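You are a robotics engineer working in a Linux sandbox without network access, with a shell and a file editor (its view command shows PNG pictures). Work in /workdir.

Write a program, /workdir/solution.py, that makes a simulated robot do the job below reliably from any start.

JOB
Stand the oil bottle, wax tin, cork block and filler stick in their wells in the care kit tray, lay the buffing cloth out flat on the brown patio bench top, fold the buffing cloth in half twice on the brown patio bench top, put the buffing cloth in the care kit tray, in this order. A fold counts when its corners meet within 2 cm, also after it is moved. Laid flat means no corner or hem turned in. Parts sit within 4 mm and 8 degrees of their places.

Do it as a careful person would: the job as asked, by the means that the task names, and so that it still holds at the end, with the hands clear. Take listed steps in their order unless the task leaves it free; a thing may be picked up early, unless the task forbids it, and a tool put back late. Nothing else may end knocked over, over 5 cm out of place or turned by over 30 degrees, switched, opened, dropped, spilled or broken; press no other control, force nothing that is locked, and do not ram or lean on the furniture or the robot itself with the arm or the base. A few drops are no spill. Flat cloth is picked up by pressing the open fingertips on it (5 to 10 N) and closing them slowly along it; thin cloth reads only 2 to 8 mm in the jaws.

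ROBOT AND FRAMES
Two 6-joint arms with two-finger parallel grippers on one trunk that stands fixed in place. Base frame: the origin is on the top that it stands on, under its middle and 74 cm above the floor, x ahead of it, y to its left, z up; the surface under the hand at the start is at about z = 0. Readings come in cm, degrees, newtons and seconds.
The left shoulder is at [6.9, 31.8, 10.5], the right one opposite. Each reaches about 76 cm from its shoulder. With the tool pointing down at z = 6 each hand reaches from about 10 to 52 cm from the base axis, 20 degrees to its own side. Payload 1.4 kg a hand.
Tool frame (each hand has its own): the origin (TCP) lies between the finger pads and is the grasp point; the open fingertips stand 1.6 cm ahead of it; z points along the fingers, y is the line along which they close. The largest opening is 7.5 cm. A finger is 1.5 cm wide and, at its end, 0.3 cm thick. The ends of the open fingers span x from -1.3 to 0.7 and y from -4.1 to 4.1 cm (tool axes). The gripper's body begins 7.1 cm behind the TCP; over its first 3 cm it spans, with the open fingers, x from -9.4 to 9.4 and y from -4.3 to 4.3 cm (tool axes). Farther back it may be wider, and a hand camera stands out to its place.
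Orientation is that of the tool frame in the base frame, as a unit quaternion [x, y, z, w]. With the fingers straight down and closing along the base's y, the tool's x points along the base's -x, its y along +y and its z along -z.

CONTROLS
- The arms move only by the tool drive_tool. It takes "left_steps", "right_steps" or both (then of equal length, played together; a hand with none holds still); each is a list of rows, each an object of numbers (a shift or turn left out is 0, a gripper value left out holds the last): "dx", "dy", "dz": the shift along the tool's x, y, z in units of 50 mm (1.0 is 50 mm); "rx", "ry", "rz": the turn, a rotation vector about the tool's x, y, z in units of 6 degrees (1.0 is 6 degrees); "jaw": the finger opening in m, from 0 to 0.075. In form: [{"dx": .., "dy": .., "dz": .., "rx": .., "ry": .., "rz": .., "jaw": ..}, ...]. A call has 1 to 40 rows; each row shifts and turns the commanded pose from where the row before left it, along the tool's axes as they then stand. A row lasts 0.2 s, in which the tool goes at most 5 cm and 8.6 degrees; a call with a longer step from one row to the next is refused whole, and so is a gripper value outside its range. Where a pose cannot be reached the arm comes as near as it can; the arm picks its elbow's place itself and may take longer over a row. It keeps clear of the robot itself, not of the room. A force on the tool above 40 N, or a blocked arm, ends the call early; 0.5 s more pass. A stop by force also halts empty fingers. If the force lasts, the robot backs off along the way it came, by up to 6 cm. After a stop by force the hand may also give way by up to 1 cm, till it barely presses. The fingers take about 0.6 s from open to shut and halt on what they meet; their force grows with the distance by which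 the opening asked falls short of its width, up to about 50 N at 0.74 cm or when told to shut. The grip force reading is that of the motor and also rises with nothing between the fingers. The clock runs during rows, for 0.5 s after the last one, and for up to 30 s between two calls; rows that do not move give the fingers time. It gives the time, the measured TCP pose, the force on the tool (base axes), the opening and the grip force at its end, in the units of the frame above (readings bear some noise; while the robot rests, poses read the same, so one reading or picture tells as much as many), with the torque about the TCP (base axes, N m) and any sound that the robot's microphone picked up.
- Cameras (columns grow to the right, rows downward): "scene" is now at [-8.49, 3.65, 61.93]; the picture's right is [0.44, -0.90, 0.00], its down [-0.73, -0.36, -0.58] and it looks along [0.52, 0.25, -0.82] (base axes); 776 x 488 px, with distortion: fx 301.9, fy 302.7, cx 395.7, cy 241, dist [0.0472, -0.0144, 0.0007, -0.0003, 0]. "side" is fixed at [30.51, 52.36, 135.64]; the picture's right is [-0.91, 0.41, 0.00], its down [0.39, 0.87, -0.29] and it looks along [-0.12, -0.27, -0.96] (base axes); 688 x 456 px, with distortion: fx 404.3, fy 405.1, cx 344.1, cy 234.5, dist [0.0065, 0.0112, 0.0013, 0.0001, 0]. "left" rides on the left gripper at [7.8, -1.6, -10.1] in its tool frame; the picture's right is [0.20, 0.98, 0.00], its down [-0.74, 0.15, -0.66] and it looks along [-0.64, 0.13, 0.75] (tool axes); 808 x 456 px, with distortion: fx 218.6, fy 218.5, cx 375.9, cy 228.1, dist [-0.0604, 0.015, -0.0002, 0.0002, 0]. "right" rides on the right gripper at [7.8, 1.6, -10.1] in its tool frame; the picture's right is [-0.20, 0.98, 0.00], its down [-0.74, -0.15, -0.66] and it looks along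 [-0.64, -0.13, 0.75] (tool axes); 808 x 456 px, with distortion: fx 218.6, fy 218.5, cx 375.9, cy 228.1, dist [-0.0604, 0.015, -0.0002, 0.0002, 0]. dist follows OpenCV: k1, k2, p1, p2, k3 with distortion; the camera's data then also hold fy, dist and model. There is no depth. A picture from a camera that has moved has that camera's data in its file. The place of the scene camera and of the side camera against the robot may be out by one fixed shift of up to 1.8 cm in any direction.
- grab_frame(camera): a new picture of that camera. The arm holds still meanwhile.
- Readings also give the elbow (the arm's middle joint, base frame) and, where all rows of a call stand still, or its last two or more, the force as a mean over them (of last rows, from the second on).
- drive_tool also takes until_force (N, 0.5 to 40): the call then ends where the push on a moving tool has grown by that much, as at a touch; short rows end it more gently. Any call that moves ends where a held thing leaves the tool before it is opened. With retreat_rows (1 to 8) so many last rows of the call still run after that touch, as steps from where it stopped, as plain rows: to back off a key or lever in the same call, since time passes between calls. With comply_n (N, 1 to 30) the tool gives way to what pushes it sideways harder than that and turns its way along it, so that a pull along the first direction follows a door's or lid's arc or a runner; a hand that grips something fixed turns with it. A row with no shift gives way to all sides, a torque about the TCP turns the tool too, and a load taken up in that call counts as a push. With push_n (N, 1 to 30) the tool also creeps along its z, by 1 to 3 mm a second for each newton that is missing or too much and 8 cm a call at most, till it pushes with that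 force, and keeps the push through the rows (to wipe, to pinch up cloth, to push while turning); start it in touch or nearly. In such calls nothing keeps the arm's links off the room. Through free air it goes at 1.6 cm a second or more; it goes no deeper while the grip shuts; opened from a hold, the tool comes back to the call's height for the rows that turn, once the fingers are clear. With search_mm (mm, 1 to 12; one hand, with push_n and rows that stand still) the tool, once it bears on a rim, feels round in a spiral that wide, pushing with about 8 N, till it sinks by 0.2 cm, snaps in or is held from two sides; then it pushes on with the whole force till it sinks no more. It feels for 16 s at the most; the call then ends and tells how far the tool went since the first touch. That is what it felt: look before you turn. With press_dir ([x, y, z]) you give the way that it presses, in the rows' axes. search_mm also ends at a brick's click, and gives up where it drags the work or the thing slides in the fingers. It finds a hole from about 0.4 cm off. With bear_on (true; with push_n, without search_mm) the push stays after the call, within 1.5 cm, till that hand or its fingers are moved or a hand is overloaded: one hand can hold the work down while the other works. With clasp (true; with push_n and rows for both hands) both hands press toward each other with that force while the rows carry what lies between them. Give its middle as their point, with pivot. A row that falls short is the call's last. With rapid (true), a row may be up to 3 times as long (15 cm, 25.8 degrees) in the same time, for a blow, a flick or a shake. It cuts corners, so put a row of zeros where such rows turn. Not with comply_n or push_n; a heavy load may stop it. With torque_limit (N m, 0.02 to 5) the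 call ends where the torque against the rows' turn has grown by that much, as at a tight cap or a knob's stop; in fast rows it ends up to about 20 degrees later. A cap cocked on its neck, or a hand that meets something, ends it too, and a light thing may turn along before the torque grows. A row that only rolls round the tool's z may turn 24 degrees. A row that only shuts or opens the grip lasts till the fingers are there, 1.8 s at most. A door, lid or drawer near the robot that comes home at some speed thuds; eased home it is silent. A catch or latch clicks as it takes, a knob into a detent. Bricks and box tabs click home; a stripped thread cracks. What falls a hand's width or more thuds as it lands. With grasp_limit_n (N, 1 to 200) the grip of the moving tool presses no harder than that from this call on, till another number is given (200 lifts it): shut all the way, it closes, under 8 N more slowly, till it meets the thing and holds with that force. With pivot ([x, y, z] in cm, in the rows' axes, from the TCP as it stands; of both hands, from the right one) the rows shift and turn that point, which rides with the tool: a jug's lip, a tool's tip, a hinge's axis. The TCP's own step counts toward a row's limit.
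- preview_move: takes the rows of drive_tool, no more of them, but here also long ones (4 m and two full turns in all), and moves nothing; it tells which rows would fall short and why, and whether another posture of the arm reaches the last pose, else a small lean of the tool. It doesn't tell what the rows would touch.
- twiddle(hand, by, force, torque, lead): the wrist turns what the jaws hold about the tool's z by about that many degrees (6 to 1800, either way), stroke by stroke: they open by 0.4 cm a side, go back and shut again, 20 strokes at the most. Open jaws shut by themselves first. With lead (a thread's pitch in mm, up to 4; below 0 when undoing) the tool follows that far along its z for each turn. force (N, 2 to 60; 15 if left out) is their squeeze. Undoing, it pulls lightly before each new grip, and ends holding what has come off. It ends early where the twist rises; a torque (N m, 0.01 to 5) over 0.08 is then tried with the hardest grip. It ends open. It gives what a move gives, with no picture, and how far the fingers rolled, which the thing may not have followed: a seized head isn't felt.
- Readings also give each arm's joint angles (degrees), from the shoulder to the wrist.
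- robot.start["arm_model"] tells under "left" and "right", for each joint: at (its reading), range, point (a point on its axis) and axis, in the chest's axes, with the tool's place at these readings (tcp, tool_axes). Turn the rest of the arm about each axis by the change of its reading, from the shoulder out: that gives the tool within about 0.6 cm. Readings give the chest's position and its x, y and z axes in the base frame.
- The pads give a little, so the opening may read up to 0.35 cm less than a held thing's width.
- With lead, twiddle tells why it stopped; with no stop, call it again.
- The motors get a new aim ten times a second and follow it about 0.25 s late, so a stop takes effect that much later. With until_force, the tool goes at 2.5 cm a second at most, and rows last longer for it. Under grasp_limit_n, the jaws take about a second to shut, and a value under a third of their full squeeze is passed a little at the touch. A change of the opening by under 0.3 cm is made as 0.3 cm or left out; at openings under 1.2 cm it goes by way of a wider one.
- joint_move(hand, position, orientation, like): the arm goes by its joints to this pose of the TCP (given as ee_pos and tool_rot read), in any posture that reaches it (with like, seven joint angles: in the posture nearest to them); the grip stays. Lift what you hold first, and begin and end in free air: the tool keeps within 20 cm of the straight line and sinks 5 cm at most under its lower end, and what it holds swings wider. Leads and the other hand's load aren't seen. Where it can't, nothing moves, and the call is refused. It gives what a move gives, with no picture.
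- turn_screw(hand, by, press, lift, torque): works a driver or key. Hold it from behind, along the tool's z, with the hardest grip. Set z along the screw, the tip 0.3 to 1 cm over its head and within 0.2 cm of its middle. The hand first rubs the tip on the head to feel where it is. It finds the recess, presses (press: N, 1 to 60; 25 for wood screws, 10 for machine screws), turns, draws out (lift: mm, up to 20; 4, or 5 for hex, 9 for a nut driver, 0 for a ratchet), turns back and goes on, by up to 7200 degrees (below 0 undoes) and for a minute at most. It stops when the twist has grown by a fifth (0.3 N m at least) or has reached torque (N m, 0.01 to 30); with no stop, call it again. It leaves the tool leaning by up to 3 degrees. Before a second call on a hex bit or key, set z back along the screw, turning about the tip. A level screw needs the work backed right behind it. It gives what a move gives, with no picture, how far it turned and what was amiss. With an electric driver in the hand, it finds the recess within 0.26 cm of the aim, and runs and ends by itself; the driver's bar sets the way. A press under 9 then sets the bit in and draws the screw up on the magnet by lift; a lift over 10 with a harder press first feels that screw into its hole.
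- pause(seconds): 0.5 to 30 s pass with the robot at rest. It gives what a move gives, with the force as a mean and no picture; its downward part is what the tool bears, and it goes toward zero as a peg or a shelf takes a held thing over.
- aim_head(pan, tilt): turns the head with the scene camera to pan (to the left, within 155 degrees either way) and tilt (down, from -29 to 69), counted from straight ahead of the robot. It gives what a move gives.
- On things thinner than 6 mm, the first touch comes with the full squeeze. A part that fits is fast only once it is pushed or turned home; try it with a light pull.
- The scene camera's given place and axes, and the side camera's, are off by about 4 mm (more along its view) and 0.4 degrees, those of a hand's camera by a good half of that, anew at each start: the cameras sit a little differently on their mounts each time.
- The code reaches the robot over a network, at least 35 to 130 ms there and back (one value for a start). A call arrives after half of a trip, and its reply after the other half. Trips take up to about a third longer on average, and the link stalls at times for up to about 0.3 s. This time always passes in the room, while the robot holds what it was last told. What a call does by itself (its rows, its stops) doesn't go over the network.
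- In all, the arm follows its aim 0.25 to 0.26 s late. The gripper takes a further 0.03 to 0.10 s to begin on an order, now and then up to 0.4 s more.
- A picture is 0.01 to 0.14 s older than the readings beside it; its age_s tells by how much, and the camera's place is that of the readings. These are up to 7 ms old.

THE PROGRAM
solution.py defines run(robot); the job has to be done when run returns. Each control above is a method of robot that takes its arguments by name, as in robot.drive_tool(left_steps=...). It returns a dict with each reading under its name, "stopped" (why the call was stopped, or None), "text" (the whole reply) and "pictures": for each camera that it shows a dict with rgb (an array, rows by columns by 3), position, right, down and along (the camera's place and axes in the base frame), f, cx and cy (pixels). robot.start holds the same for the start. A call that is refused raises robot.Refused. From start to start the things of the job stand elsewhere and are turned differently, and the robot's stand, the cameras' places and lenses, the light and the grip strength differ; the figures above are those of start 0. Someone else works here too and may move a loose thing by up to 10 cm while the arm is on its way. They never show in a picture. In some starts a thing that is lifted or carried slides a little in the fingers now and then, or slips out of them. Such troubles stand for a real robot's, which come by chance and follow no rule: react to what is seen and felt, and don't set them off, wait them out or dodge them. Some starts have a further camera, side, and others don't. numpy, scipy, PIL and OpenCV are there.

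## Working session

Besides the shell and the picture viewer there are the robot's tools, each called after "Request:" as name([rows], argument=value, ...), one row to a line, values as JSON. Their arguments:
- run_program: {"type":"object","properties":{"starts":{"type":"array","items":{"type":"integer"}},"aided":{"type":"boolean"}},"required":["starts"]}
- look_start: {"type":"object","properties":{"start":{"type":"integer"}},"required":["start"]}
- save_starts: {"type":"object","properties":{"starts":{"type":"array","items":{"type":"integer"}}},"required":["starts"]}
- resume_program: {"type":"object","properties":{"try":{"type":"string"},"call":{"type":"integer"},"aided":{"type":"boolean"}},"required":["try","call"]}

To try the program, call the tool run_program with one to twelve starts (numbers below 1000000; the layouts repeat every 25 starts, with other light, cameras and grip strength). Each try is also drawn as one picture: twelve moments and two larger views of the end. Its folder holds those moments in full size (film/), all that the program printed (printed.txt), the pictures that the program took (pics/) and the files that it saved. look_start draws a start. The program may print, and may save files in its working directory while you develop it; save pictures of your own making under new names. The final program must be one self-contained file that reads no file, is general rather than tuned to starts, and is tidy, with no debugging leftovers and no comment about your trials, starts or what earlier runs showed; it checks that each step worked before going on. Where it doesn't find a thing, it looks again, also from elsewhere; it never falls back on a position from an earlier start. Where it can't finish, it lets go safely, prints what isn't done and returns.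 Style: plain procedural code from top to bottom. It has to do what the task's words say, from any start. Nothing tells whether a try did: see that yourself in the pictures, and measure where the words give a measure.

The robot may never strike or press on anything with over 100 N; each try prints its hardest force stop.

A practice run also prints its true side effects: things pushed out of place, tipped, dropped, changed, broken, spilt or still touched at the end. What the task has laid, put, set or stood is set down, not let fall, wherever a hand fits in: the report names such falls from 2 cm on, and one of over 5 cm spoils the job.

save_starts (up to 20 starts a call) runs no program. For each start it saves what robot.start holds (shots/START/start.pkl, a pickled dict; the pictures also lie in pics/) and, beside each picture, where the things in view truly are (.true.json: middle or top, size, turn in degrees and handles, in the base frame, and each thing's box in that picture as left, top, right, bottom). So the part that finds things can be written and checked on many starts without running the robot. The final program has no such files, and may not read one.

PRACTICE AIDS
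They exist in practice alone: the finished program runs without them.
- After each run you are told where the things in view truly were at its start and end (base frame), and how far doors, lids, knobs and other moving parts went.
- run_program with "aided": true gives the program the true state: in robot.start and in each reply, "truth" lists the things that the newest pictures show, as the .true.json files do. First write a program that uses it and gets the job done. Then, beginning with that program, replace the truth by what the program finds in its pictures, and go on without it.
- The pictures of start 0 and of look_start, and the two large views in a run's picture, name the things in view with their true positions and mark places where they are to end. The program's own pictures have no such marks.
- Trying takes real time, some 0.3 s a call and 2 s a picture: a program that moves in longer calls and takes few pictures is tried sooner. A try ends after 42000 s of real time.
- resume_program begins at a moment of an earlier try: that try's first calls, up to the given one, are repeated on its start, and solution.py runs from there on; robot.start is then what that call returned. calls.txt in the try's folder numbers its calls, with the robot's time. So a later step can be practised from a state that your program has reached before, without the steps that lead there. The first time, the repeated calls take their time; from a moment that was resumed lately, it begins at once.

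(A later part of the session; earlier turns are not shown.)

```bash
cd /workdir; cat dev/src/00_head.py dev/src/10_geometry.py dev/src/40_motion.py
```

```text
"""Stock the care kit tray: stand four parts in their wells, then flatten, fold and stow the cloth.

Lengths are in cm and angles in degrees, in the robot's base frame unless said otherwise.
"""
import itertools
import math
from types import SimpleNamespace

import cv2
import numpy as np
from scipy.optimize import least_squares
from scipy.spatial.transform import Rotation

HANDS = ("left", "right")
UP = np.array([0.0, 0.0, 1.0])
DOWN = np.diag([-1.0, 1.0, -1.0])

# The arms: pan, shoulder, elbow, wrist pitch, wrist side and roll.
ARM_BASE = {"left": np.array([6.0, 30.0, 10.5]), "right": np.array([6.0, -30.0, 10.5])}
SHOULDER_OUT, UPPER_ARM, WRIST_LINK = 2.0, 26.4, 7.4
FOREARM = np.array([24.5, 0.0, 6.0])
TOOL_OFFSET = np.array([4.4, 0.0, 16.63])
FINGERTIP = np.array([0.1, 0.0, 1.6])
JOINT_LOW = np.array([-148.0, -88.0, -68.0, -178.0, -88.0, -118.0])
JOINT_HIGH = np.array([148.0, 118.0, 57.0, -2.0, 88.0, 118.0])
FRICTION_LAG = np.array([0.37, 1.12, 0.86, 0.78, 0.7, 0.74])
STIFFNESS = np.array([80.0, 80.0, 80.0, 10.0, 10.0, 10.0])
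# How far out an arm may be: its joints' zeros, its base's place, and its camera's place and aim.
ERROR_SPREAD = np.array([1.5, 1.5, 2.0, 2.5, 2.5, 4.0] + [2.0] * 3 + [0.15] * 3 + [0.3] * 3)
# Tool poses from which a hand's camera sees the tray: offset from the tray, pitch, side tilt and roll.
CALIBRATION_VIEWS = {
    "left": (((0, 4, 20), 22, 0, 0), ((12, -4, 19), 27, 0, 0), ((8, 8, 19), 22, 0, -40),
             ((-2, -12, 20), 25, 0, 50), ((-6, 0, 18), 15, 20, 0)),
    "right": (((0, -14, 22), 35, 0, 0), ((-10, -14, 20), 22, 0, 0), ((-12, -8, 22), 30, 0, -40),
              ((6, -20, 20), 27, 0, 50), ((6, -24, 24), 35, 30, 40)),
}

# The tray, in its own frame: the origin is under its middle, x points to the rack with the wells.
TRAY_HALF, TRAY_HEIGHT, TRAY_FLOOR, RACK_TOP = (16.5, 12.8), 3.6, 0.6, 2.3
BAY_CENTRE, BAY_HALF = np.array([-3.93, 0.0]), (11.94, 12.17)
RACK_CENTRE, RACK_HALF = np.array([12.2, 0.0]), (3.67, 12.17)
TRAY_WALLS = (((-16.19, 0), (0.31, 12.8)), ((8.27, 0), (0.26, 12.8)), ((16.19, 0), (0.31, 12.8)),
              ((0, -12.49), (16.5, 0.31)), ((0, 12.49), (16.5, 0.31)))

# Colours against the bench's, as logarithms (brightness when lit from above, red over green, green over blue),
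# and how loosely they hold: steel mirrors what is round it.
AMBER, BROWN, BLACK = (-0.1, 0.2, 0.3, 1), (-0.1, 0.02, 0.13, 1), (-0.35, -0.25, -0.25, 1)
STEEL, YELLOW, CORK = (0.15, -0.22, -0.12, 2.2), (0.31, -0.07, 0.7, 1), (0.25, -0.03, 0.11, 1)
GREY, GREEN, ORANGE = (0.5, -0.19, -0.17, 1), (0.1, -0.3, -0.16, 1), (0.24, 0.02, 0.16, 1)
SHADE = np.array([-0.75, 0.07, 0.06])
# The parts in the order of the job. A size is a radius or two half sides; grip is how far above the foot
# the fingers end; sure is the score from which a sighting counts.
# A profile runs from the foot to the top's middle: share of the size, height, colour from there on.
PARTS = (
    SimpleNamespace(name="oil bottle", size=(1.95,), height=10.4, grip=4.0, sure=0.95, well=(2.08,), seat=np.array([12.28, -8.85]),
                    profile=((1, 0, BROWN), (1, 7.25, AMBER), (0.59, 8.55, BLACK), (0.59, 10.4, BLACK), (0, 10.4, None))),
    SimpleNamespace(name="wax tin", size=(2.7,), height=3.8, grip=2.05, sure=1.0, well=(2.83,), seat=np.array([12.28, -2.23]),
                    profile=((1, 0, STEEL), (1, 3.8, None), (0.91, 3.8, YELLOW), (0, 3.8, None))),
    SimpleNamespace(name="cork block", size=(2.8, 1.8), height=3.8, grip=2.05, sure=1.25, well=(2.95, 1.95), seat=np.array([12.28, 5.02]),
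                    profile=((1, 0, CORK), (1, 3.8, CORK), (0, 3.8, None))),
    SimpleNamespace(name="filler stick", size=(0.9,), height=6.8, grip=4.3, sure=1.05, well=(1.03,), seat=np.array([12.28, 9.84]),
                    profile=((1, 0, GREY), (1, 2.0, GREEN), (1, 4.35, ORANGE), (1, 6.8, ORANGE), (0, 6.8, None))),
)
GRIP_FORCE, GRIP_SLACK, RELEASE_SLACK = 40.0, 2.4, 1.0
CLOTH_SIDE, FOLDED_SIDE, PINCH_OPENING, RIDGE_OPENING = 35.0, 16.8, 4.0, 4.4
# --------------------------------------------------------------------------- geometry


def rot(vector):
    """Rotation matrix of a rotation vector in degrees."""
    return cv2.Rodrigues(np.radians(np.asarray(vector, float)))[0]


def rotvec(matrix):
    """Rotation vector, in degrees, of a rotation matrix."""
    return np.degrees(cv2.Rodrigues(np.ascontiguousarray(matrix, float))[0].ravel())


def rot_x(angle):
    c, s = math.cos(math.radians(angle)), math.sin(math.radians(angle))
    return np.array([[1, 0, 0], [0, c, -s], [0, s, c]])


def rot_y(angle):
    c, s = math.cos(math.radians(angle)), math.sin(math.radians(angle))
    return np.array([[c, 0, s], [0, 1, 0], [-s, 0, c]])


def rot_z(angle):
    c, s = math.cos(math.radians(angle)), math.sin(math.radians(angle))
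    return np.array([[c, -s, 0], [s, c, 0], [0, 0, 1]])


def attitude(yaw, pitch=0.0):
    """Tool axes with level jaws, the fingers tipped from straight down towards the heading yaw."""
    return rot_z(yaw) @ rot_y(-pitch) @ DOWN


def norm(vector):
    return float(np.linalg.norm(vector))


def unit(vector):
    return np.asarray(vector, float) / max(norm(vector), 1e-9)


def heading(vector):
    return math.degrees(math.atan2(vector[1], vector[0]))


def direction(angle):
    return np.array([math.cos(math.radians(angle)), math.sin(math.radians(angle))])


def wrap(angle, period=360.0):
    return (angle + period / 2) % period - period / 2


def at_height(point, z):
    return np.array([point[0], point[1], z], float)


def compose(a, b):
    """Poses are pairs of position and axes; this is pose b, given in frame a, in a's parent frame."""
    return a[0] + a[1] @ b[0], a[1] @ b[1]


def invert(pose):
    return -pose[1].T @ pose[0], pose[1].T


def nudge(pose, change):
    """The pose shifted by change[:3] and turned by change[3:], both in the parent's axes."""
    return pose[0] + change[:3], rot(change[3:6]) @ pose[1]


def blend(a, b, share):
    return a[0] + (b[0] - a[0]) * share, a[1] @ rot(rotvec(a[1].T @ b[1]) * share)


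def place_points(pose, points):
    return np.asarray(points) @ pose[1].T + pose[0]


def grid_points(xs, ys, cell, z=0.0):
    """A level grid of points; x grows with the rows and y with the columns."""
    x, y = np.mgrid[xs[0]:xs[1] + cell / 2:cell, ys[0]:ys[1] + cell / 2:cell]
    return np.stack([x, y, np.full(x.shape, float(z))], -1)


# --------------------------------------------------------------------------- arm model


def tip_pose(point, axes):
    """The tool's pose with the fingertips at a point."""
    return np.asarray(point, float) - axes @ FINGERTIP, axes


def tip_of(pose):
    return pose[0] + pose[1] @ FINGERTIP


def chain(hand, q):
    """Elbow, wrist and tool pose for the joint angles (all zero: upper arm upright, tool down)."""
    axes = rot_z(q[0])
    point = ARM_BASE[hand] + axes[:, 0] * SHOULDER_OUT
    axes = axes @ rot_y(q[1])
    elbow = point + axes[:, 2] * UPPER_ARM
    axes = axes @ rot_y(q[2])
    wrist = elbow + axes @ FOREARM
    axes = axes @ rot_y(q[3])
    point = wrist - axes[:, 2] * WRIST_LINK
    axes = axes @ rot_x(q[4]) @ rot_z(q[5]) @ DOWN
    return elbow, wrist, (point + axes @ TOOL_OFFSET, axes)


def forward(hand, q):
    return chain(hand, q)[2]


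def inverse(hand, pose):
    """Joint angles for a tool pose, or None beyond the arm's length."""
    point = pose[0] - pose[1] @ TOOL_OFFSET - ARM_BASE[hand]
    pan = heading(point)
    m = rot_z(-pan) @ pose[1] @ DOWN
    pitch = math.atan2(m[0, 2], m[2, 2])
    out = math.hypot(point[0], point[1]) - SHOULDER_OUT + WRIST_LINK * math.sin(pitch)
    up = point[2] + WRIST_LINK * math.cos(pitch)
    fore = math.hypot(FOREARM[0], FOREARM[2])
    cosine = (out ** 2 + up ** 2 - UPPER_ARM ** 2 - fore ** 2) / (2 * UPPER_ARM * fore)
    if abs(cosine) > 1:
        return None
    bend = math.acos(cosine)
    shoulder = math.atan2(out, up) - math.atan2(fore * math.sin(bend), UPPER_ARM + fore * cosine)
    elbow = bend - math.atan2(FOREARM[0], FOREARM[2])
    side, roll = -math.asin(max(-1.0, min(1.0, m[1, 2]))), math.atan2(m[1, 0], m[1, 1])
    return np.r_[pan, np.degrees([shoulder, elbow, pitch - shoulder - elbow, side, roll])]


def true_pose(job, hand, q, errors=None):
    """Where the tool really is at these joint readings, by the calibration."""
    errors = job.errors[hand] if errors is None else errors
    position, axes = forward(hand, q + errors[:6])
    return position + errors[6:9], axes


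def camera_pose(job, hand, q, errors=None):
    errors = job.errors[hand] if errors is None else errors
    return compose(true_pose(job, hand, q, errors), nudge(job.mount[hand], errors[9:15]))


def joint_low(height):
    """The joints' lower limits for a tool at this height; high up, the arm mustn't be quite stretched."""
    return JOINT_LOW + (0, 0, np.clip((height - 14) / 2.5, 0, 12), 0, 0, 0)


def joints_for(job, hand, pose, margin=2.5):
    """The joint readings at which the tool really has this pose, or None if it can't get there."""
    q = inverse(hand, (pose[0] - job.errors[hand][6:9], pose[1]))
    if q is None:
        return None
    q = q - job.errors[hand][:6]
    return q if np.all(q > joint_low(pose[0][2]) + margin) and np.all(q < JOINT_HIGH - margin) else None


# --------------------------------------------------------------------------- cameras


def given_pose(picture):
    u, _, v = np.linalg.svd(np.array([picture["right"], picture["down"], picture["along"]]).T)
    return np.array(picture["position"], float), u @ v


def make_view(picture):
    """A picture with its lens and its camera's pose."""
    return SimpleNamespace(
        rgb=np.ascontiguousarray(picture["rgb"]), pose=given_pose(picture), given=given_pose(picture),
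        focal=np.array([picture["f"], picture.get("fy", picture["f"])]),
        centre=np.array([picture["cx"], picture["cy"]]),
        dist=np.array(picture.get("dist", np.zeros(5)), float), hidden=np.zeros(picture["rgb"].shape[:2], bool))


def project(view, points, pose=None):
    """Pixel positions of points; those behind the camera land far outside the picture."""
    position, axes = pose or view.pose
    local = (np.asarray(points, float) - position) @ axes
    depth = np.maximum(local[..., 2], 1e-3)
    x, y = local[..., 0] / depth, local[..., 1] / depth
    k1, k2, p1, p2, k3 = view.dist
    r2 = np.minimum(x * x + y * y, 4 if k2 < 0 else 9)
    gain = 1 + r2 * (k1 + r2 * (k2 + r2 * k3))
    u = x * gain + 2 * p1 * x * y + p2 * (r2 + 2 * x * x)
    v = y * gain + 2 * p2 * x * y + p1 * (r2 + 2 * y * y)
    return np.stack([u, v], -1) * view.focal + view.centre


def rays(view, pixels):
    pixels = np.asarray(pixels, float)
    matrix = np.array([[view.focal[0], 0, view.centre[0]], [0, view.focal[1], view.centre[1]], [0, 0, 1]])
    flat = cv2.undistortPointsIter(pixels.reshape(-1, 1, 2), matrix, view.dist, None, None, (3, 30, 1e-5))
    return np.concatenate([flat.reshape(pixels.shape), np.ones(pixels.shape[:-1] + (1,))], -1) @ view.pose[1].T


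def on_plane(view, pixels, z):
    """The points at height z that the pixels show."""
    ray = rays(view, pixels)
    return view.pose[0] + ray * ((z - view.pose[0][2]) / np.minimum(ray[..., 2], -1e-3))[..., None]


def sample(image, pixels, outside=0.0):
    """Interpolated values of a float image at an array of pixel positions."""
    pixels = np.asarray(pixels, np.float32)
    count = pixels.size // 2
    flat = np.zeros((count // 1024 + 1, 1024, 2), np.float32)
    flat.reshape(-1, 2)[:count] = np.clip(pixels.reshape(-1, 2), -1e4, 1e4)
    values = cv2.remap(image, flat, None, cv2.INTER_LINEAR, borderValue=(outside,) * 3)
    return values.reshape(-1, *image.shape[2:])[:count].reshape(pixels.shape[:-1] + image.shape[2:])


def visible(view, pixels):
    """Which pixels lie in the picture and aren't behind the robot's own hand."""
    return sample(view.hidden.astype(np.float32), pixels, 1.0) < 0.01


def smooth(view, sigma):
    return cv2.GaussianBlur(view.rgb.astype(np.float32), (0, 0), sigma)


def find_edges(view, image, points, tangents, normals, signs, reach):
    """Search across each model edge for the step in the image that it should make.

    The image rises along the normal where the sign is 1 and falls where it is -1; with several
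    channels, the strongest step of any kind counts. Gives the indices of the edges that were found,
    their pixels and the unit normals in the picture.
    """
    pixels = project(view, points)
    along = project(view, points + 0.02 * tangents) - pixels
    across = np.c_[-along[:, 1], along[:, 0]] / (np.linalg.norm(along, axis=1)[:, None] + 1e-12)
    across *= np.sign(((project(view, points + 0.02 * normals) - pixels) * across).sum(1))[:, None]
    usable = np.flatnonzero((signs != 0) & visible(view, pixels + 3 * across) & visible(view, pixels - 3 * across))
    offsets = np.arange(-reach - 0.5, reach + 0.51, 0.25)
    profile = sample(image, pixels[usable, None] + offsets[:, None] * across[usable, None])
    slope = profile[:, 4:] - profile[:, :-4]
    slope = np.linalg.norm(slope, axis=2) if slope.ndim == 3 else slope * signs[usable, None]
    offsets = offsets[2:-2]
    best = np.argmax(slope * np.exp(-0.5 * (offsets / reach) ** 2), axis=1)
    inner, row = np.clip(best, 1, len(offsets) - 2), np.arange(len(usable))
    before, peak, after = slope[row, inner - 1], slope[row, inner], slope[row, inner + 1]
    shift = offsets[inner] + 0.25 * np.clip((before - after) / (2 * (before - 2 * peak + after) - 1e-6), -1, 1)
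    good = (best == inner) & (peak > 2)
    found = usable[good]
    return found, pixels[found] + shift[good, None] * across[found], across[found]
# --------------------------------------------------------------------------- moving


class Trouble(Exception):
    """A step didn't go as planned; its text says how."""


def read_pose(reading, hand):
    return np.array(reading[hand + "_ee_pos"], float), Rotation.from_quat(reading[hand + "_tool_rot"]).as_matrix()


def note(job, reading):
    """Keep the readings of a reply."""
    job.reading = reading
    for hand, side in zip(HANDS, (-1, 1)):
        j = reading[hand + "_joint angles"]
        job.q[hand] = np.array([side * j[0], j[1], j[3] - 90, j[4] - 90, -side * (j[5] - 90), -side * j[6]])


def tool(job, hand):
    return true_pose(job, hand, job.q[hand])


def width(job, hand):
    return job.reading[hand + "_width"]


def reachable(job, hand, pose):
    return joints_for(job, hand, pose) is not None


def row_between(a, b):
    shift, turn = a[1].T @ (b[0] - a[0]) / 5, rotvec(a[1].T @ b[1]) / 6
    return dict(zip(("dx", "dy", "dz", "rx", "ry", "rz"), np.r_[shift, turn].tolist()))


def steps_between(a, b, step, turn):
    return max(norm(b[0] - a[0]) / step, norm(rotvec(a[1].T @ b[1])) / turn)


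def drive(job, rows, **options):
    """Play rows; a call that is stopped or falls short leaves the arms commanded to where they are."""
    try:
        note(job, job.robot.drive_tool(**{hand + "_steps": steps for hand, steps in rows.items()}, **options))
    except job.robot.Refused as refusal:
        raise Trouble(refusal)
    problem = job.reading["stopped"] or next((line for line in job.reading["text"].splitlines() if "out of reach" in line), None)
    if problem:
        job.command.update({hand: read_pose(job.reading, hand) for hand in (HANDS if job.reading["stopped"] else rows)})
        raise Trouble(problem)


def send(job, commands, jaws=None, **options):
    """Play equally long lists of commanded poses, splitting the steps that are too long for a row.

    jaws gives a hand's opening, or a list of openings for its steps.
    """
    rows = {hand: [] for hand in commands}
    openings = {hand: np.atleast_1d(opening) for hand, opening in (jaws or {}).items()}
    for k, poses in enumerate(zip(*commands.values())):
        pieces = 1 + int(max(steps_between(job.command[hand], pose, 4.8, 8.3) for hand, pose in zip(commands, poses)))
        for hand, pose in zip(commands, poses):
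            between = [blend(job.command[hand], pose, piece / pieces) for piece in range(pieces + 1)]
            rows[hand] += [row_between(a, b) for a, b in zip(between, between[1:])]
            job.command[hand] = pose
            if k < len(openings.get(hand, ())):
                rows[hand][-pieces]["jaw"] = min(float(openings[hand][k]), 7.5) / 100
    for first in range(0, len(next(iter(rows.values()))), 40):
        drive(job, {hand: rows[hand][first:first + 40] for hand in rows}, **options)


def give(hand, q, force):
    """How far the soft joints give way when the fingertips bear down with a force."""
    tips = [tip_of(forward(hand, q + 0.1 * step))[2] for step in np.r_[np.zeros((1, 6)), np.eye(6)]]
    return np.degrees(force * np.degrees((np.array(tips[1:]) - tips[0]) / 0.1) / 100 / STIFFNESS)


def keeps_apart(job, paths, apart=1.2):
    """Whether the arms stay that far apart along these paths, or at least come no nearer than they are."""
    least = min(apart, arm_gap(job, job.q) - 0.3)
    return all(arm_gap(job, {**job.q, **dict(zip(paths, step))}) > least for step in zip(*paths.values()))


def follow(job, paths, jaws=None, forces=None, apart=1.2, **options):
    """Take the joints through equally long paths, each command leading by the joint's friction.

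    forces tells for each hand and step how hard the fingertips are to bear down.
    """
    if not keeps_apart(job, paths, apart):
        raise Trouble("the arms would meet")
    commands = {}
    for hand, path in paths.items():
        previous, commanded = job.q[hand], inverse(hand, job.command[hand])
        lead = 0 if commanded is None else np.clip(commanded - previous, -FRICTION_LAG, FRICTION_LAG)
        commands[hand] = []
        for k, q in enumerate(path):
            aim = q - give(hand, q, forces[hand][k]) if forces else q
            moves = np.abs(aim - previous) > 0.04
            lead, previous = np.where(moves, np.sign(aim - previous) * FRICTION_LAG, lead), np.where(moves, aim, previous)
            commands[hand].append(forward(hand, aim + lead))
    send(job, commands, jaws, **options)


def learn_drift(job, hand, q, share=0.25):
    """After a free move to these joint angles, correct what the arm is believed to be commanded to."""
    wanted, reached = forward(hand, q), forward(hand, job.q[hand])
    miss = np.r_[reached[0] - wanted[0], rotvec(reached[1] @ wanted[1].T)]
    job.command[hand] = nudge(job.command[hand], miss * max(share, 0.8 * (norm(miss[:3]) > 0.6)))
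    return norm(miss[:3])


def eased(length):
    """Shares of a way of so many full steps, with shorter steps at both ends."""
    speeds = np.r_[0.35, 0.7, np.ones(max(0, math.ceil(length - 1.8))), 0.6, 0.3] if length > 1 else np.ones(2)
    return np.cumsum(speeds) / speeds.sum()


def must_reach(job, hand, pose):
    q = joints_for(job, hand, pose, -8)
    if q is None:
        raise Trouble(f"the {hand} hand can't reach {pose[0].round(1)}")
    return np.clip(q, JOINT_LOW, JOINT_HIGH)


def glide(job, routes, step=2.5, jaws=None):
    """Move the hands in straight lines through their routes' poses, in step with each other."""
    routes = {hand: [tool(job, hand), *route] for hand, route in routes.items()}
    legs = np.max([[steps_between(a, b, step, 6) + 1e-6 for a, b in zip(route, route[1:])] for route in routes.values()], axis=0)
    marks = np.interp(eased(legs.sum()) * legs.sum(), np.r_[0, np.cumsum(legs)], np.arange(len(legs) + 1))
    places = [(min(int(mark), len(legs) - 1), mark) for mark in marks]
    follow(job, {hand: [must_reach(job, hand, blend(route[leg], route[leg + 1], mark - leg)) for leg, mark in places]
                 for hand, route in routes.items()}, jaws)


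def joint_paths(job, routes, step=3.5):
    """Paths that turn each joint evenly from one pose of a route to the next, in step with each other."""
    stops = {hand: np.array([job.q[hand], *(must_reach(job, hand, pose) for pose in route)]) for hand, route in routes.items()}
    legs = 1e-6
    for hand, qs in stops.items():
        poses = [[forward(hand, q) for q in np.linspace(a, b, 5)] for a, b in zip(qs, qs[1:])]
        legs = np.maximum(legs, [4 * max(steps_between(a, b, step, 7) for a, b in zip(leg, leg[1:])) for leg in poses])
    marks = eased(legs.sum()) * legs.sum()
    return {hand: np.array([np.interp(marks, np.r_[0, np.cumsum(legs)], joint) for joint in qs.T]).T
            for hand, qs in stops.items()}


def raised(job, hand, pose, height):
    """The pose lifted straight up till the fingertips are at least at that height."""
    tip = tip_of(pose)
    return pose if tip[2] >= height else nearest_pose(job, hand, at_height(tip, height), pose[1], joints_for(job, hand, pose))


def spare_room(job, hand, path, opening):
    """By how much a path clears everything beyond the berth that is wanted; that is less near its two ends."""
    poses = [true_pose(job, hand, q) for q in (job.q[hand], *path)]
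    tips, room = np.array([tip_of(pose) for pose in poses]), clearance(job, hand, poses, opening)
    spare = []
    for values, wanted in ((room, 2.5), (tips[:, 2], 6.0)):
        allowed = [values[end] - 0.3 + 0.4 * np.linalg.norm(tips[:, :2] - tips[end, :2], axis=1) for end in (0, -1)]
        spare.append((values - np.minimum(wanted, np.min(allowed, axis=0))).min())
    return min(spare)


def travel(job, goals, jaws=None):
    """Take the hands to their goals through free air, going as high as it takes to clear everything."""
    options = []
    for height in (0, 8, 10.5, 13, 16, 20, 25, 30):
        paths = joint_paths(job, {hand: [raised(job, hand, pose, height * share) for pose, share in (
            (tool(job, hand), 0.5), (tool(job, hand), 1), (goal, 1), (goal, 0.5), (goal, 0))] for hand, goal in goals.items()})
        options.append((min(spare_room(job, hand, path, max(width(job, hand), (jaws or {}).get(hand, 0)))
                            for hand, path in paths.items()), paths))
        if options[-1][0] >= 0:
            break
    spare, paths = max(options, key=lambda option: option[0])
    if spare < -1.2:
        raise Trouble("there is no free way for the hand")
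    if len(goals) == 2 and not keeps_apart(job, paths):
        for hand in HANDS if keeps_apart(job, {"left": paths["left"]}) else HANDS[::-1]:
            travel(job, {hand: goals[hand]}, jaws and {hand: jaws[hand]})
        return
    follow(job, paths, jaws)
    if max(learn_drift(job, hand, path[-1]) for hand, path in paths.items()) > 3.5:
        raise Trouble("a hand didn't get to its place")


def carry(job, routes, axes=None, step=2.5):
    """Move the fingertips in straight lines through points, the tools keeping as near as they can to these axes."""
    poses = {hand: [] for hand in routes}
    for hand, route in routes.items():
        start, q = tool(job, hand), job.q[hand]
        points = np.array([tip_of(start), *route], float)
        for along in np.arange(1, 3 * len(route) + 1) / 3:
            tip = np.array([np.interp(along, np.arange(len(points)), values) for values in points.T])
            wanted = blend(start, (start[0], axes[hand]), min(1.0, along / min(2, len(route))))[1] if axes else start[1]
            poses[hand].append(nearest_pose(job, hand, tip, wanted, q))
            q = must_reach(job, hand, poses[hand][-1])
    follow(job, joint_paths(job, poses, step))


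def come_to(job, goals, step=1.5):
    """Go straight to poses nearby, let the arms settle and learn how far they fall short."""
    glide(job, {hand: [pose] for hand, pose in goals.items()}, step)
    note(job, job.robot.pause(seconds=0.5))
    for hand, pose in goals.items():
        learn_drift(job, hand, must_reach(job, hand, pose), 0.5)


def set_jaws(job, openings, **options):
    """Open or shut the fingers of still hands through these lists of openings."""
    drive(job, {hand: [{"jaw": min(opening, 7.5) / 100} for opening in steps] for hand, steps in openings.items()}, **options)


def bearing(hand, point):
    return heading(point[:2] - ARM_BASE[hand][:2])


def within_reach(job, hand, pose, margin=4.0):
    """The pose, with the tool tipped outward by as little as it takes for the arm to get there."""
    axis = -rot_z(bearing(hand, pose[0]))[:, 1]
    for tip in np.arange(0, 100, 1.5):
        tipped = pose[0], rot(axis * tip) @ pose[1]
        if joints_for(job, hand, tipped, margin) is not None:
            return tipped
    raise Trouble(f"the {hand} hand can't reach {pose[0].round(1)}")


def nearest_pose(job, hand, tip, axes, q=None):
    """The pose with the fingertips at a point whose axes come as near to these as the arm allows."""
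    if joints_for(job, hand, tip_pose(tip, axes), 7) is not None:
        return tip_pose(tip, axes)
    low, high = joint_low(tip[2] + 1.6) + 7, JOINT_HIGH - 7
    q = np.array([bearing(hand, tip), 20, -10, -60, 0, 0]) if q is None else np.clip(q, low + 0.1, high - 0.1)

    def misfit(q):
        pose = true_pose(job, hand, q)
        out = (pose[0] - pose[1] @ TOOL_OFFSET - ARM_BASE[hand])[:2] @ direction(q[0])
        return np.r_[(tip_of(pose) - tip) * 60, rotvec(pose[1] @ axes.T), 30 * max(0, 5 - out)]

    pose = true_pose(job, hand, least_squares(misfit, q, bounds=(low, high), max_nfev=40, ftol=1e-4).x)
    if norm(tip_of(pose) - tip) > 0.5:
        raise Trouble(f"the {hand} hand can't reach {np.round(tip, 1)}")
    return pose


def easy_pose(job, hand, point, roll=0.0, pitch=0.0):
    """The tool at a point, tipped outward by that pitch or as much more as it takes to get there."""
    point = np.asarray(point, float)
    return within_reach(job, hand, (point, rot_z(bearing(hand, point)) @ rot_y(-pitch) @ rot_z(roll) @ DOWN))


def rest_pose(job, hand, angle=None):
    """Raised and turned outward, clear of the work and of the scene camera's view of it."""
    angle = (55 if hand == "left" else -70) if angle is None else angle
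    return easy_pose(job, hand, at_height(ARM_BASE[hand][:2] + 30 * direction(angle), 24), pitch=30)


def park(job, hands=HANDS):
    away = {hand: rest_pose(job, hand) for hand in hands if norm(rest_pose(job, hand)[0] - tool(job, hand)[0]) > 3}
    if away:
        travel(job, away)
```

```bash
cd /workdir; cat dev/src/70_cloth.py dev/src/50_looking.py dev/src/90_run.py; cat dev/x_e2.py; cat dev/x_all.py
```

```text
# --------------------------------------------------------------------------- seeing the cloth


def yellowness(view):
    """Near 1 on the cloth, near 0 on wood and on white."""
    r, g, b = cv2.split(smooth(view, 0.7))
    return np.clip(((g - b) / (g + b + 12) - 0.2) / 0.24, 0, 1) * np.clip((g / (r + 3) - 0.56) / 0.08, 0, 1)


def cloth_hue(view):
    """Like yellowness, but for close views, in which the cloth turns pale where it is seen at a slant."""
    r, g, b = cv2.split(smooth(view, 0.7))
    hue, sure = (g - b) / (np.abs(r - b) + 6), yellowness(view) > 0.9
    return np.clip(1 + (hue - (np.median(hue[sure]) if sure.any() else 0.7)) / 0.24, 0, 1) * (g - b > 0.14 * (g + b))


def cloth_shape(job, view, z=0.2, cell=0.2):
    """The largest yellow patch, the tin aside, mapped on the level z, or None. Its outline runs anticlockwise."""
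    tin = PARTS[1]
    hide_part(view, tin, seat_pose(job, tin))
    ground = grid_points((-25, 75), (-75, 100), cell, z)
    mask = sample(yellowness(view) * ~view.hidden, project(view, ground)) > 0.5
    mask = cv2.morphologyEx(mask.astype(np.uint8), cv2.MORPH_OPEN, np.ones((3, 3)))
    mask = cv2.morphologyEx(mask, cv2.MORPH_CLOSE, np.ones((5, 5)))
    contour = max(cv2.findContours(mask, cv2.RETR_EXTERNAL, cv2.CHAIN_APPROX_NONE)[0], key=cv2.contourArea, default=None)
    if contour is None or cv2.contourArea(contour) * cell ** 2 < 40:
        return None
    mask = cv2.drawContours(np.zeros_like(mask), [contour], 0, 1, -1)
    points = ground[mask > 0][:, :2]
    return SimpleNamespace(outline=ground[contour[:, 0, 1], contour[:, 0, 0], :2], points=points, middle=points.mean(0),
                           cover=len(points) * (cell / CLOTH_SIDE) ** 2, cell=cell, origin=ground[0, 0, :2], level=z,
                           depth=cv2.distanceTransform(mask, cv2.DIST_L2, 5) * cell)


def depth_in(shape, points):
    """How far points lie inside the shape's outline."""
    return sample(shape.depth, ((points - shape.origin) / shape.cell)[..., ::-1])


def see_cloth(job):
    """Get the arms out of the way and look for the cloth: on the bench first, then to the sides."""
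    park(job)
    shape = cloth_shape(job, look_towards(job, (36, -18)))
    if shape and shape.middle[1] < 25:
        return shape
    travel(job, {"left": rest_pose(job, "left", 0)})
    for place in ((10, 60), (30, 40), (30, -45)):
        shape = cloth_shape(job, look_towards(job, place))
        if shape:
            return shape
    raise Trouble("the cloth isn't in sight")


def bench_edge(job):
    """The x at which the reddish bench top ends ahead of the robot."""
    park(job)
    view, ground = look_towards(job, (36, -18)), grid_points((45, 75), (-36, -6), 0.25)
    r, g, _ = cv2.split(smooth(view, 1.0))
    redness = np.median(sample(np.log((r + 3) / (g + 3)), project(view, ground)), axis=1)
    return ground[4 + np.argmax(redness[:-8] - redness[8:]), 0, 0]


def hem_pixels(view, yellow, points, normals, reach):
    """Which of these points of an outline have the cloth's edge within reach along their normals, and the edge's pixels."""
    pixels = project(view, points[:, None] + np.linspace(-reach, reach, 41)[:, None] * normals[:, None])
    inside = sample(yellow, pixels) > 0.5
    found = visible(view, pixels).all(1) & inside[:, :2].all(1) & ~inside[:, -2:].any(1)
    return found, project(view, points + ((inside.mean(1) - 0.5) * 2 * reach)[:, None] * normals)[found]


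def aim_by_cloth(job, hand, shape):
    """Correct where the fingertips are reckoned to be, by the cloth's outline in the hand's picture."""
    job.errors[hand][6:9] -= job.aim[hand]
    job.aim[hand] = np.zeros(3)
    view, tip = look(job, hand), tip_of(tool(job, hand))
    reckoned, yellow, change = view.pose, cloth_hue(view), np.zeros(6)
    along = np.roll(shape.outline, -4, 0) - np.roll(shape.outline, 4, 0)
    normals = np.c_[along[:, 1], -along[:, 0], np.zeros(len(along))] / (np.linalg.norm(along, axis=1)[:, None] + 1e-9)
    points = np.c_[shape.outline, np.full(len(along), shape.level)]
    near = np.flatnonzero(np.linalg.norm(points - tip, axis=1) < 27)[::4]
    for reach in (2.4, 1.4, 1.0):
        found, pixels = hem_pixels(view, yellow, points[near], normals[near], reach)
        if found.sum() < 8:
            return
        seen, facing = points[near[found]], normals[near[found]]

        def misfit(change):
            view.pose = nudge(reckoned, change)
            off = ((on_plane(view, pixels, shape.level) - seen) * facing).sum(1)
            return np.r_[off / (0.15 + np.linalg.norm(seen - tip, axis=1) / 70), change / (0.5, 0.5, 0.2, 0.3, 0.3, 0.5)]

        change = least_squares(misfit, change, loss="soft_l1", max_nfev=15).x
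        view.pose = nudge(reckoned, change)
    job.aim[hand] = at_height(compose(view.pose, compose(invert(reckoned), (tip, np.eye(3))))[0] - tip, 0)
    job.errors[hand][6:9] += job.aim[hand]
    job.trace("aim", hand, job.aim[hand], change[2:], found.sum(), round(np.median(np.abs(misfit(change))), 1))


def cloth_reach(job, hand, line):
    """How far the cloth reaches to the left and to the right of a line through the fingertips, by the hand's camera."""
    view, frame = look(job, hand), (at_height(tip_of(tool(job, hand)), 0.2), rot_z(line))
    band, yellow = grid_points((0, 4), (8, 23), 0.1) * (1 if hand == "left" else -1, 1, 1), cloth_hue(view)
    inside = [sample(yellow, project(view, place_points(frame, band * (1, side, 1)))) > 0.5 for side in (1, -1)]
    return [8 + 0.1 * np.median(np.cumprod(rows | np.roll(rows, -6, 1) & (np.arange(rows.shape[1]) < 140), 1).sum(1)) for rows in inside]


def sharp_corners(outline, most=125):
    """Indices of the points where an outline turns a corner of at most so many degrees."""
    ahead, behind = np.roll(outline, -18, 0) - outline, np.roll(outline, 18, 0) - outline
    angles = np.degrees(np.arctan2(ahead[:, 0] * behind[:, 1] - ahead[:, 1] * behind[:, 0], (ahead * behind).sum(1))) % 360
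    angles += np.arange(len(angles)) * 1e-6
    least = np.min([np.roll(angles, shift) for shift in range(-15, 16)], axis=0)
    return np.flatnonzero((angles == least) & (angles < most))


def stretches(outline, corners, first, way):
    """Stretches of an outline from one of its corners, one way round: where each ends, how far it bows, and if at a corner."""
    order = (first + way * np.arange(len(outline) // 2)) % len(outline)
    points = outline[order] - outline[first]
    lengths = np.linalg.norm(points, axis=1) + 1e-9
    inward = way * np.tril(points[:, None, 0] * points[:, 1] - points[:, None, 1] * points[:, 0]) / lengths[:, None]
    bows = np.maximum(-inward, inward / 2).max(1)
    ends = {*np.flatnonzero(np.isin(order, corners)), *(np.argmax(lengths > length) for length in (21, 24.5, 28, 31.5))}
    return [(outline[order[end]], bows[end], order[end] in corners) for end in ends if 19 < lengths[end] < CLOTH_SIDE + 3]


def four_sides(shape):
    """The quadrilateral that fits a shape: its corners, anticlockwise from the far left, the sides that follow them,
    and how much cloth is missing at each corner."""
    centre, size, angle = cv2.minAreaRect(shape.outline.astype(np.float32))
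    corners = cv2.boxPoints((centre, size, angle)).astype(float)
    turn = wrap(angle, 90)
    corners = corners[np.argsort([(heading(corner - centre) - turn) % 360 for corner in corners])]
    for band in (4.0, 2.0, 1.2):
        lines = []
        for a, b in zip(corners, np.roll(corners, -1, 0)):
            along, out = (shape.outline - a) @ unit(b - a) / norm(b - a), (shape.outline - a) @ direction(heading(b - a) - 90)
            points = shape.outline[(np.abs(along - 0.5) < 0.42) & (np.abs(out) < band)]
            dx, dy, x, y = cv2.fitLine(np.r_[points, [a, b]].astype(np.float32), cv2.DIST_L1, 0, 0.01, 0.01).ravel()
            lines.append((-dy, dx, dy * x - dx * y))
        crossings = np.cross(np.roll(lines, 1, 0), lines)
        corners = crossings[:, :2] / crossings[:, 2:]
    gaps = np.linalg.norm(shape.points - corners[:, None], axis=-1).min(1)
    return SimpleNamespace(corners=corners, sides=np.linalg.norm(np.roll(corners, -1, 0) - corners, axis=1), gaps=gaps)
# --------------------------------------------------------------------------- looking and calibrating


def look(job, camera):
    """A new picture, with its camera's pose corrected by the calibration."""
    view = make_view(job.robot.grab_frame(camera=camera)["pictures"][camera])
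    if camera in HANDS:
        q = inverse(camera, compose(view.given, invert(job.mount[camera])))
        view.q = job.q[camera] = job.q[camera] if q is None else q
        view.pose = camera_pose(job, camera, view.q)
        hide_hand(view, job.mount[camera], width(job, camera))
    else:
        view.pose = view.given[0] + job.scene_error[:3], view.given[1] @ rot(job.scene_error[3:])
    return view


def look_towards(job, point):
    """A picture of the scene camera with the head turned to a point."""
    offset = at_height(point, 0) - job.head
    aim = np.array([heading(offset), min(65.0, math.degrees(math.atan2(-offset[2], norm(offset[:2]))))])
    if norm(aim - job.reading["head pan, tilt"]) > 4:
        note(job, job.robot.aim_head(pan=float(aim[0]), tilt=float(aim[1])))
    return look(job, "scene")


def calibrate_scene(job, view):
    """Correct the scene camera's pose by a view of it that has been fitted to the tray."""
    job.scene_error = np.r_[view.pose[0] - view.given[0], rotvec(view.given[1].T @ view.pose[1])]


def calibrate_arm(job, hand, match=None):
    """Fit the arm's errors to all its camera's sightings of the tray, this match being the newest."""
    if match:
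        keep = slice(None, None, 1 + len(match.points) // 70)
        lens = SimpleNamespace(focal=match.view.focal, centre=match.view.centre, dist=match.view.dist)
        job.sightings[hand].append((lens, match.view.q, place_points(job.tray, match.points[keep]),
                                    match.pixels[keep], match.across[keep]))
    home = np.array([0.0, 26.0, -16.0, -10.0, 0.0, 0.0])

    def misfit(errors):
        drift = true_pose(job, hand, home, errors)[0] - forward(hand, home)[0]
        return np.concatenate([errors / ERROR_SPREAD, drift / job.drift_spread] + [
            ((project(lens, points, camera_pose(job, hand, q, errors)) - pixels) * across).sum(1) / 1.2
            for lens, q, points, pixels, across in job.sightings[hand]])

    job.errors[hand] = least_squares(misfit, job.errors[hand], loss="soft_l1", f_scale=2, max_nfev=12).x
    return true_pose(job, hand, home)[0] - forward(hand, home)[0]


def sight_tray(job, hand):
    """Take a picture with a hand's camera and, if it shows the tray well, learn from it."""
    view = look(job, hand)
    expected = view.pose
    if not job.sightings[hand]:
        aim_at_rack(view, job.tray, 45, range(-9, 10, 3))
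    match = fit_to_tray(view, job.tray)
    if match and len(match.points) > 150:
        calibrate_arm(job, hand, match)
    else:
        view.pose, match = expected, None
    return view, match


def calibrate(job):
    """Find the tray, and learn from views of it how far the arms' and cameras' readings are out."""
    for point in ((38, 8), (35, -25), (30, 40), (38, 8)):
        view = look_towards(job, point)
        job.tray = spot_tray(view)
        if job.tray:
            break
    else:
        raise Trouble("the tray isn't in sight")
    for hand in HANDS:
        for offset, pitch, side, roll in CALIBRATION_VIEWS[hand]:
            point = job.tray[0] + offset
            pose = point, rot_z(bearing(hand, point)) @ rot_y(-pitch) @ rot_x(side) @ rot_z(roll) @ DOWN
            if reachable(job, hand, pose):
                travel(job, {hand: pose})
                note(job, job.robot.pause(seconds=0.5))
                sight_tray(job, hand)
        park(job, [hand])
        if len(job.sightings[hand]) < 3:
            raise Trouble(f"the {hand} hand's camera doesn't find the tray")
        if hand == "left":
            shift = at_height(calibrate_arm(job, hand), 0)
            job.tray, job.drift_spread = (job.tray[0] - shift, job.tray[1]), 0.25
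            job.sightings[hand] = [(lens, q, points - shift, *rest) for lens, q, points, *rest in job.sightings[hand]]
            job.errors[hand][6:9] -= shift
            view.pose = view.pose[0] - shift, view.pose[1]
            fit_to_tray(view, job.tray, (0.4, 0.5), (4, 3, 2))
            calibrate_scene(job, view)


def begin(robot):
    """The job's state, as the start gives it."""
    start = robot.start
    job = SimpleNamespace(
        robot=robot, q={}, command={hand: read_pose(start, hand) for hand in HANDS}, tray=None, places={}, failed_spots=[],
        head=np.array(start["pictures"]["scene"]["position"], float), scene_error=np.zeros(6), drift_spread=3.0,
        errors={hand: np.zeros(15) for hand in HANDS}, sightings={hand: [] for hand in HANDS},
        aim=dict.fromkeys(HANDS, np.zeros(3)),
        load=dict.fromkeys(HANDS, np.zeros((0, 3))),
        mount={hand: compose(invert(read_pose(start, hand)), given_pose(start["pictures"][hand])) for hand in HANDS})
    note(job, start)
    return job


def rise_clear(job):
    """Take both hands straight up, then to their rests."""
    routes = {}
    for hand in HANDS:
        position, axes = tool(job, hand)
        routes[hand] = [within_reach(job, hand, (position + rise * UP, axes)) for rise in (2, 5, 8, 12)]
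    glide(job, routes)
    follow(job, joint_paths(job, {hand: [rest_pose(job, hand)] for hand in HANDS}))
# --------------------------------------------------------------------------- the job


def run(robot):
    job = begin(robot)
    undone = [f"stand the {part.name} in its well" for part in PARTS] + ["lay out and fold the cloth", "put the cloth in the tray"]
    try:
        rise_clear(job)
        calibrate(job)
        for part in PARTS:
            stand_in_well(job, part)
            undone.pop(0)
        shape = fold_cloth(job)
        undone.pop(0)
        stow(job, shape)
        undone.pop(0)
        park(job)
    except Trouble as trouble:
        print(f"Stopped: {trouble}. Not done: {'; '.join(undone)}.")
import sys; sys.path.insert(0,'/workdir/dev')
from dbg import *
def pin(job,spots,F,g,pics=True):
    hs=list(spots); see=lambda t:[look(job,h,t) for h in hs if pics]; W=lambda t:log('  ',t,[(width(job,h),(tip_of(tool(job,h))-tip_of(spots[h])).round(1)) for h in hs])
    come_to(job,{h:above(p,1.6) for h,p in spots.items()})
    press(job,spots,dict.fromkeys(hs,F))
    def close(F,op):
        if g('fast',0):
            try: return set_jaws(job,{h:[op] for h in hs},grasp_limit_n=200)
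            except Trouble: return shut_along(job,spots,dict.fromkeys(hs,F),op,False)
        shut_along(job,spots,dict.fromkeys(hs,F),op)
    close(F,g('stop',1.3)); see('mid'); W('mid')
    if g('re',0):
        follow(job,{h:[must_reach(job,h,above(p,z)) for z in (.1,.4,1.,1.2)] for h,p in spots.items()})
        set_jaws(job,{h:[g('re',0)] for h in hs}); see('up'); W('up')
        press(job,spots,dict.fromkeys(hs,g('F2',8.)),(.7,.3,.1)); close(g('F2',8.),1.3)
    if g('end',None) is not None:
        for _ in range(4):
            try:
                press(job,spots,dict.fromkeys(hs,g('F3',4.)),(),(.6,1)); set_jaws(job,{h:[g('end',0)]*3 for h in hs},grasp_limit_n=g('lim',200)); break
            except Trouble: pass
        log('   grip',[job.reading[h+'_gripper_force'] for h in hs])
    elif g('z2',0):
        z=g('z2',0)
        try: follow(job,{h:[must_reach(job,h,above(p,k)) for k in (.1,z,z,z,z)] for h,p in spots.items()},{h:[width(job,h)]*2+[0]*3 for h in hs})
        except Trouble: set_jaws(job,{h:[0]*2 for h in hs})
    else: shut_along(job,spots,dict.fromkeys(hs,4.),0,False)
    see('shut'); W('pin')
@guarded
def run(robot,box):
    v=variant(); g=lambda k,d:getattr(v,k,d); job=resume(robot,box,v.run,v.call)
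    shape=see_cloth(job); fold,hems,angle=facing_side(shape,180 if g('turn',0) else 125)
    if g('turn',0):
        slide(job,(fold+hems)/2,np.array([37.0,-21.0]),1.05*wrap(115-angle),{hand:3*direction(angle)+12*direction(angle+side) for hand,side in zip(HANDS,(-90,90))},0,5.0)
        shape=see_cloth(job); fold,hems,angle=facing_side(shape,125)
    job.hook('fold',shape); C=corners(job); line=wrap(angle-180); X=direction(line+90)
    o=np.argsort(C[:,:2]@X); o=[*sorted(o[2:],key=lambda k:C[k,2]),*sorted(o[:2],key=lambda k:C[k,2])] if not g('o',0) else v.o
    core.check_grips=lambda job:None
    def rep(tag,pic=True):
        if pic: look(job,'scene',tag)
        C=corners(job)[o]; t=tip_of(tool(job,'right')); l=heading(t-tip_of(tool(job,'left'))) if tag in('shut','tent','hang') else line if tag!='end' else -90
        R=rot_z(l+90); D=np.linalg.norm(C[:,None]-C,axis=-1)
        if tag in('start','left','shut','tent'): log(tag.ljust(6),'top-bot far',((C[1]-C[0])@R).round(1),'near',((C[3]-C[2])@R).round(1),'d',np.linalg.norm(C-t,axis=1).round(1),'w',[width(job,h) for h in HANDS])
        else: log(tag.ljust(6),'vs near-top: near-bot, far-bot, far-top',*[((C[k]-C[3])@R).round(1) for k in (2,0,1)],'d',np.linalg.norm(C-t,axis=1).round(1),'MAX',D.max().round(1),'w',[width(job,h) for h in HANDS])
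    log('order',o); rep('start',False)
    hems=hems+X*((C.mean(0)[:2]-hems)@X)
    spots={"left":tip_pose(at_height(fold+g('inL',1.1)*direction(line)+g('bL',0)*X,0),attitude(line,30)),
           "right":tip_pose(at_height(hems-g('inR',2.4)*direction(line)+g('bR',0)*X,0),rot(at_height(g('lean',0)*direction(line),0))@attitude(line,-12))}
    travel(job,{h:above(p,4) for h,p in spots.items()},{'left':g('opL',g('op',7.4)),'right':g('op',7.4)}); note(job,job.robot.pause(seconds=.5))
    for h in HANDS: aim_by_cloth(job,h,shape)
    pin(job,spots,g('F',20.),g)
    rep('shut')
    core.check_halves=lambda job,spots,line:(carry(job,{h:[at_height(tip_of(p),7)] for h,p in spots.items()},step=2),rep('tent'),look(job,'left','tent'),look(job,'right','tent'))
    H=job.hook; job.hook=lambda n:rep(n)
    drape(job,spots,line,-13.,g('dl',40))
    shape=see_cloth(job); H('fold',shape); rep('end',False)
import sys; sys.path.insert(0,'/workdir/dev')
from dbg import *
@guarded
def run(robot,box):
    B=core.begin
    def begin(r): job=B(r); box.append(job); hooks(job); return job
    core.begin=begin; core.print=log
    S=core.stand_in_well
    def stand(job,part): S(job,part); log('DONE',part.name,job.reading['time'],robot.calls)
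    core.stand_in_well=stand
    core.run(robot); log('END',box[0].reading['time'],robot.calls)
```

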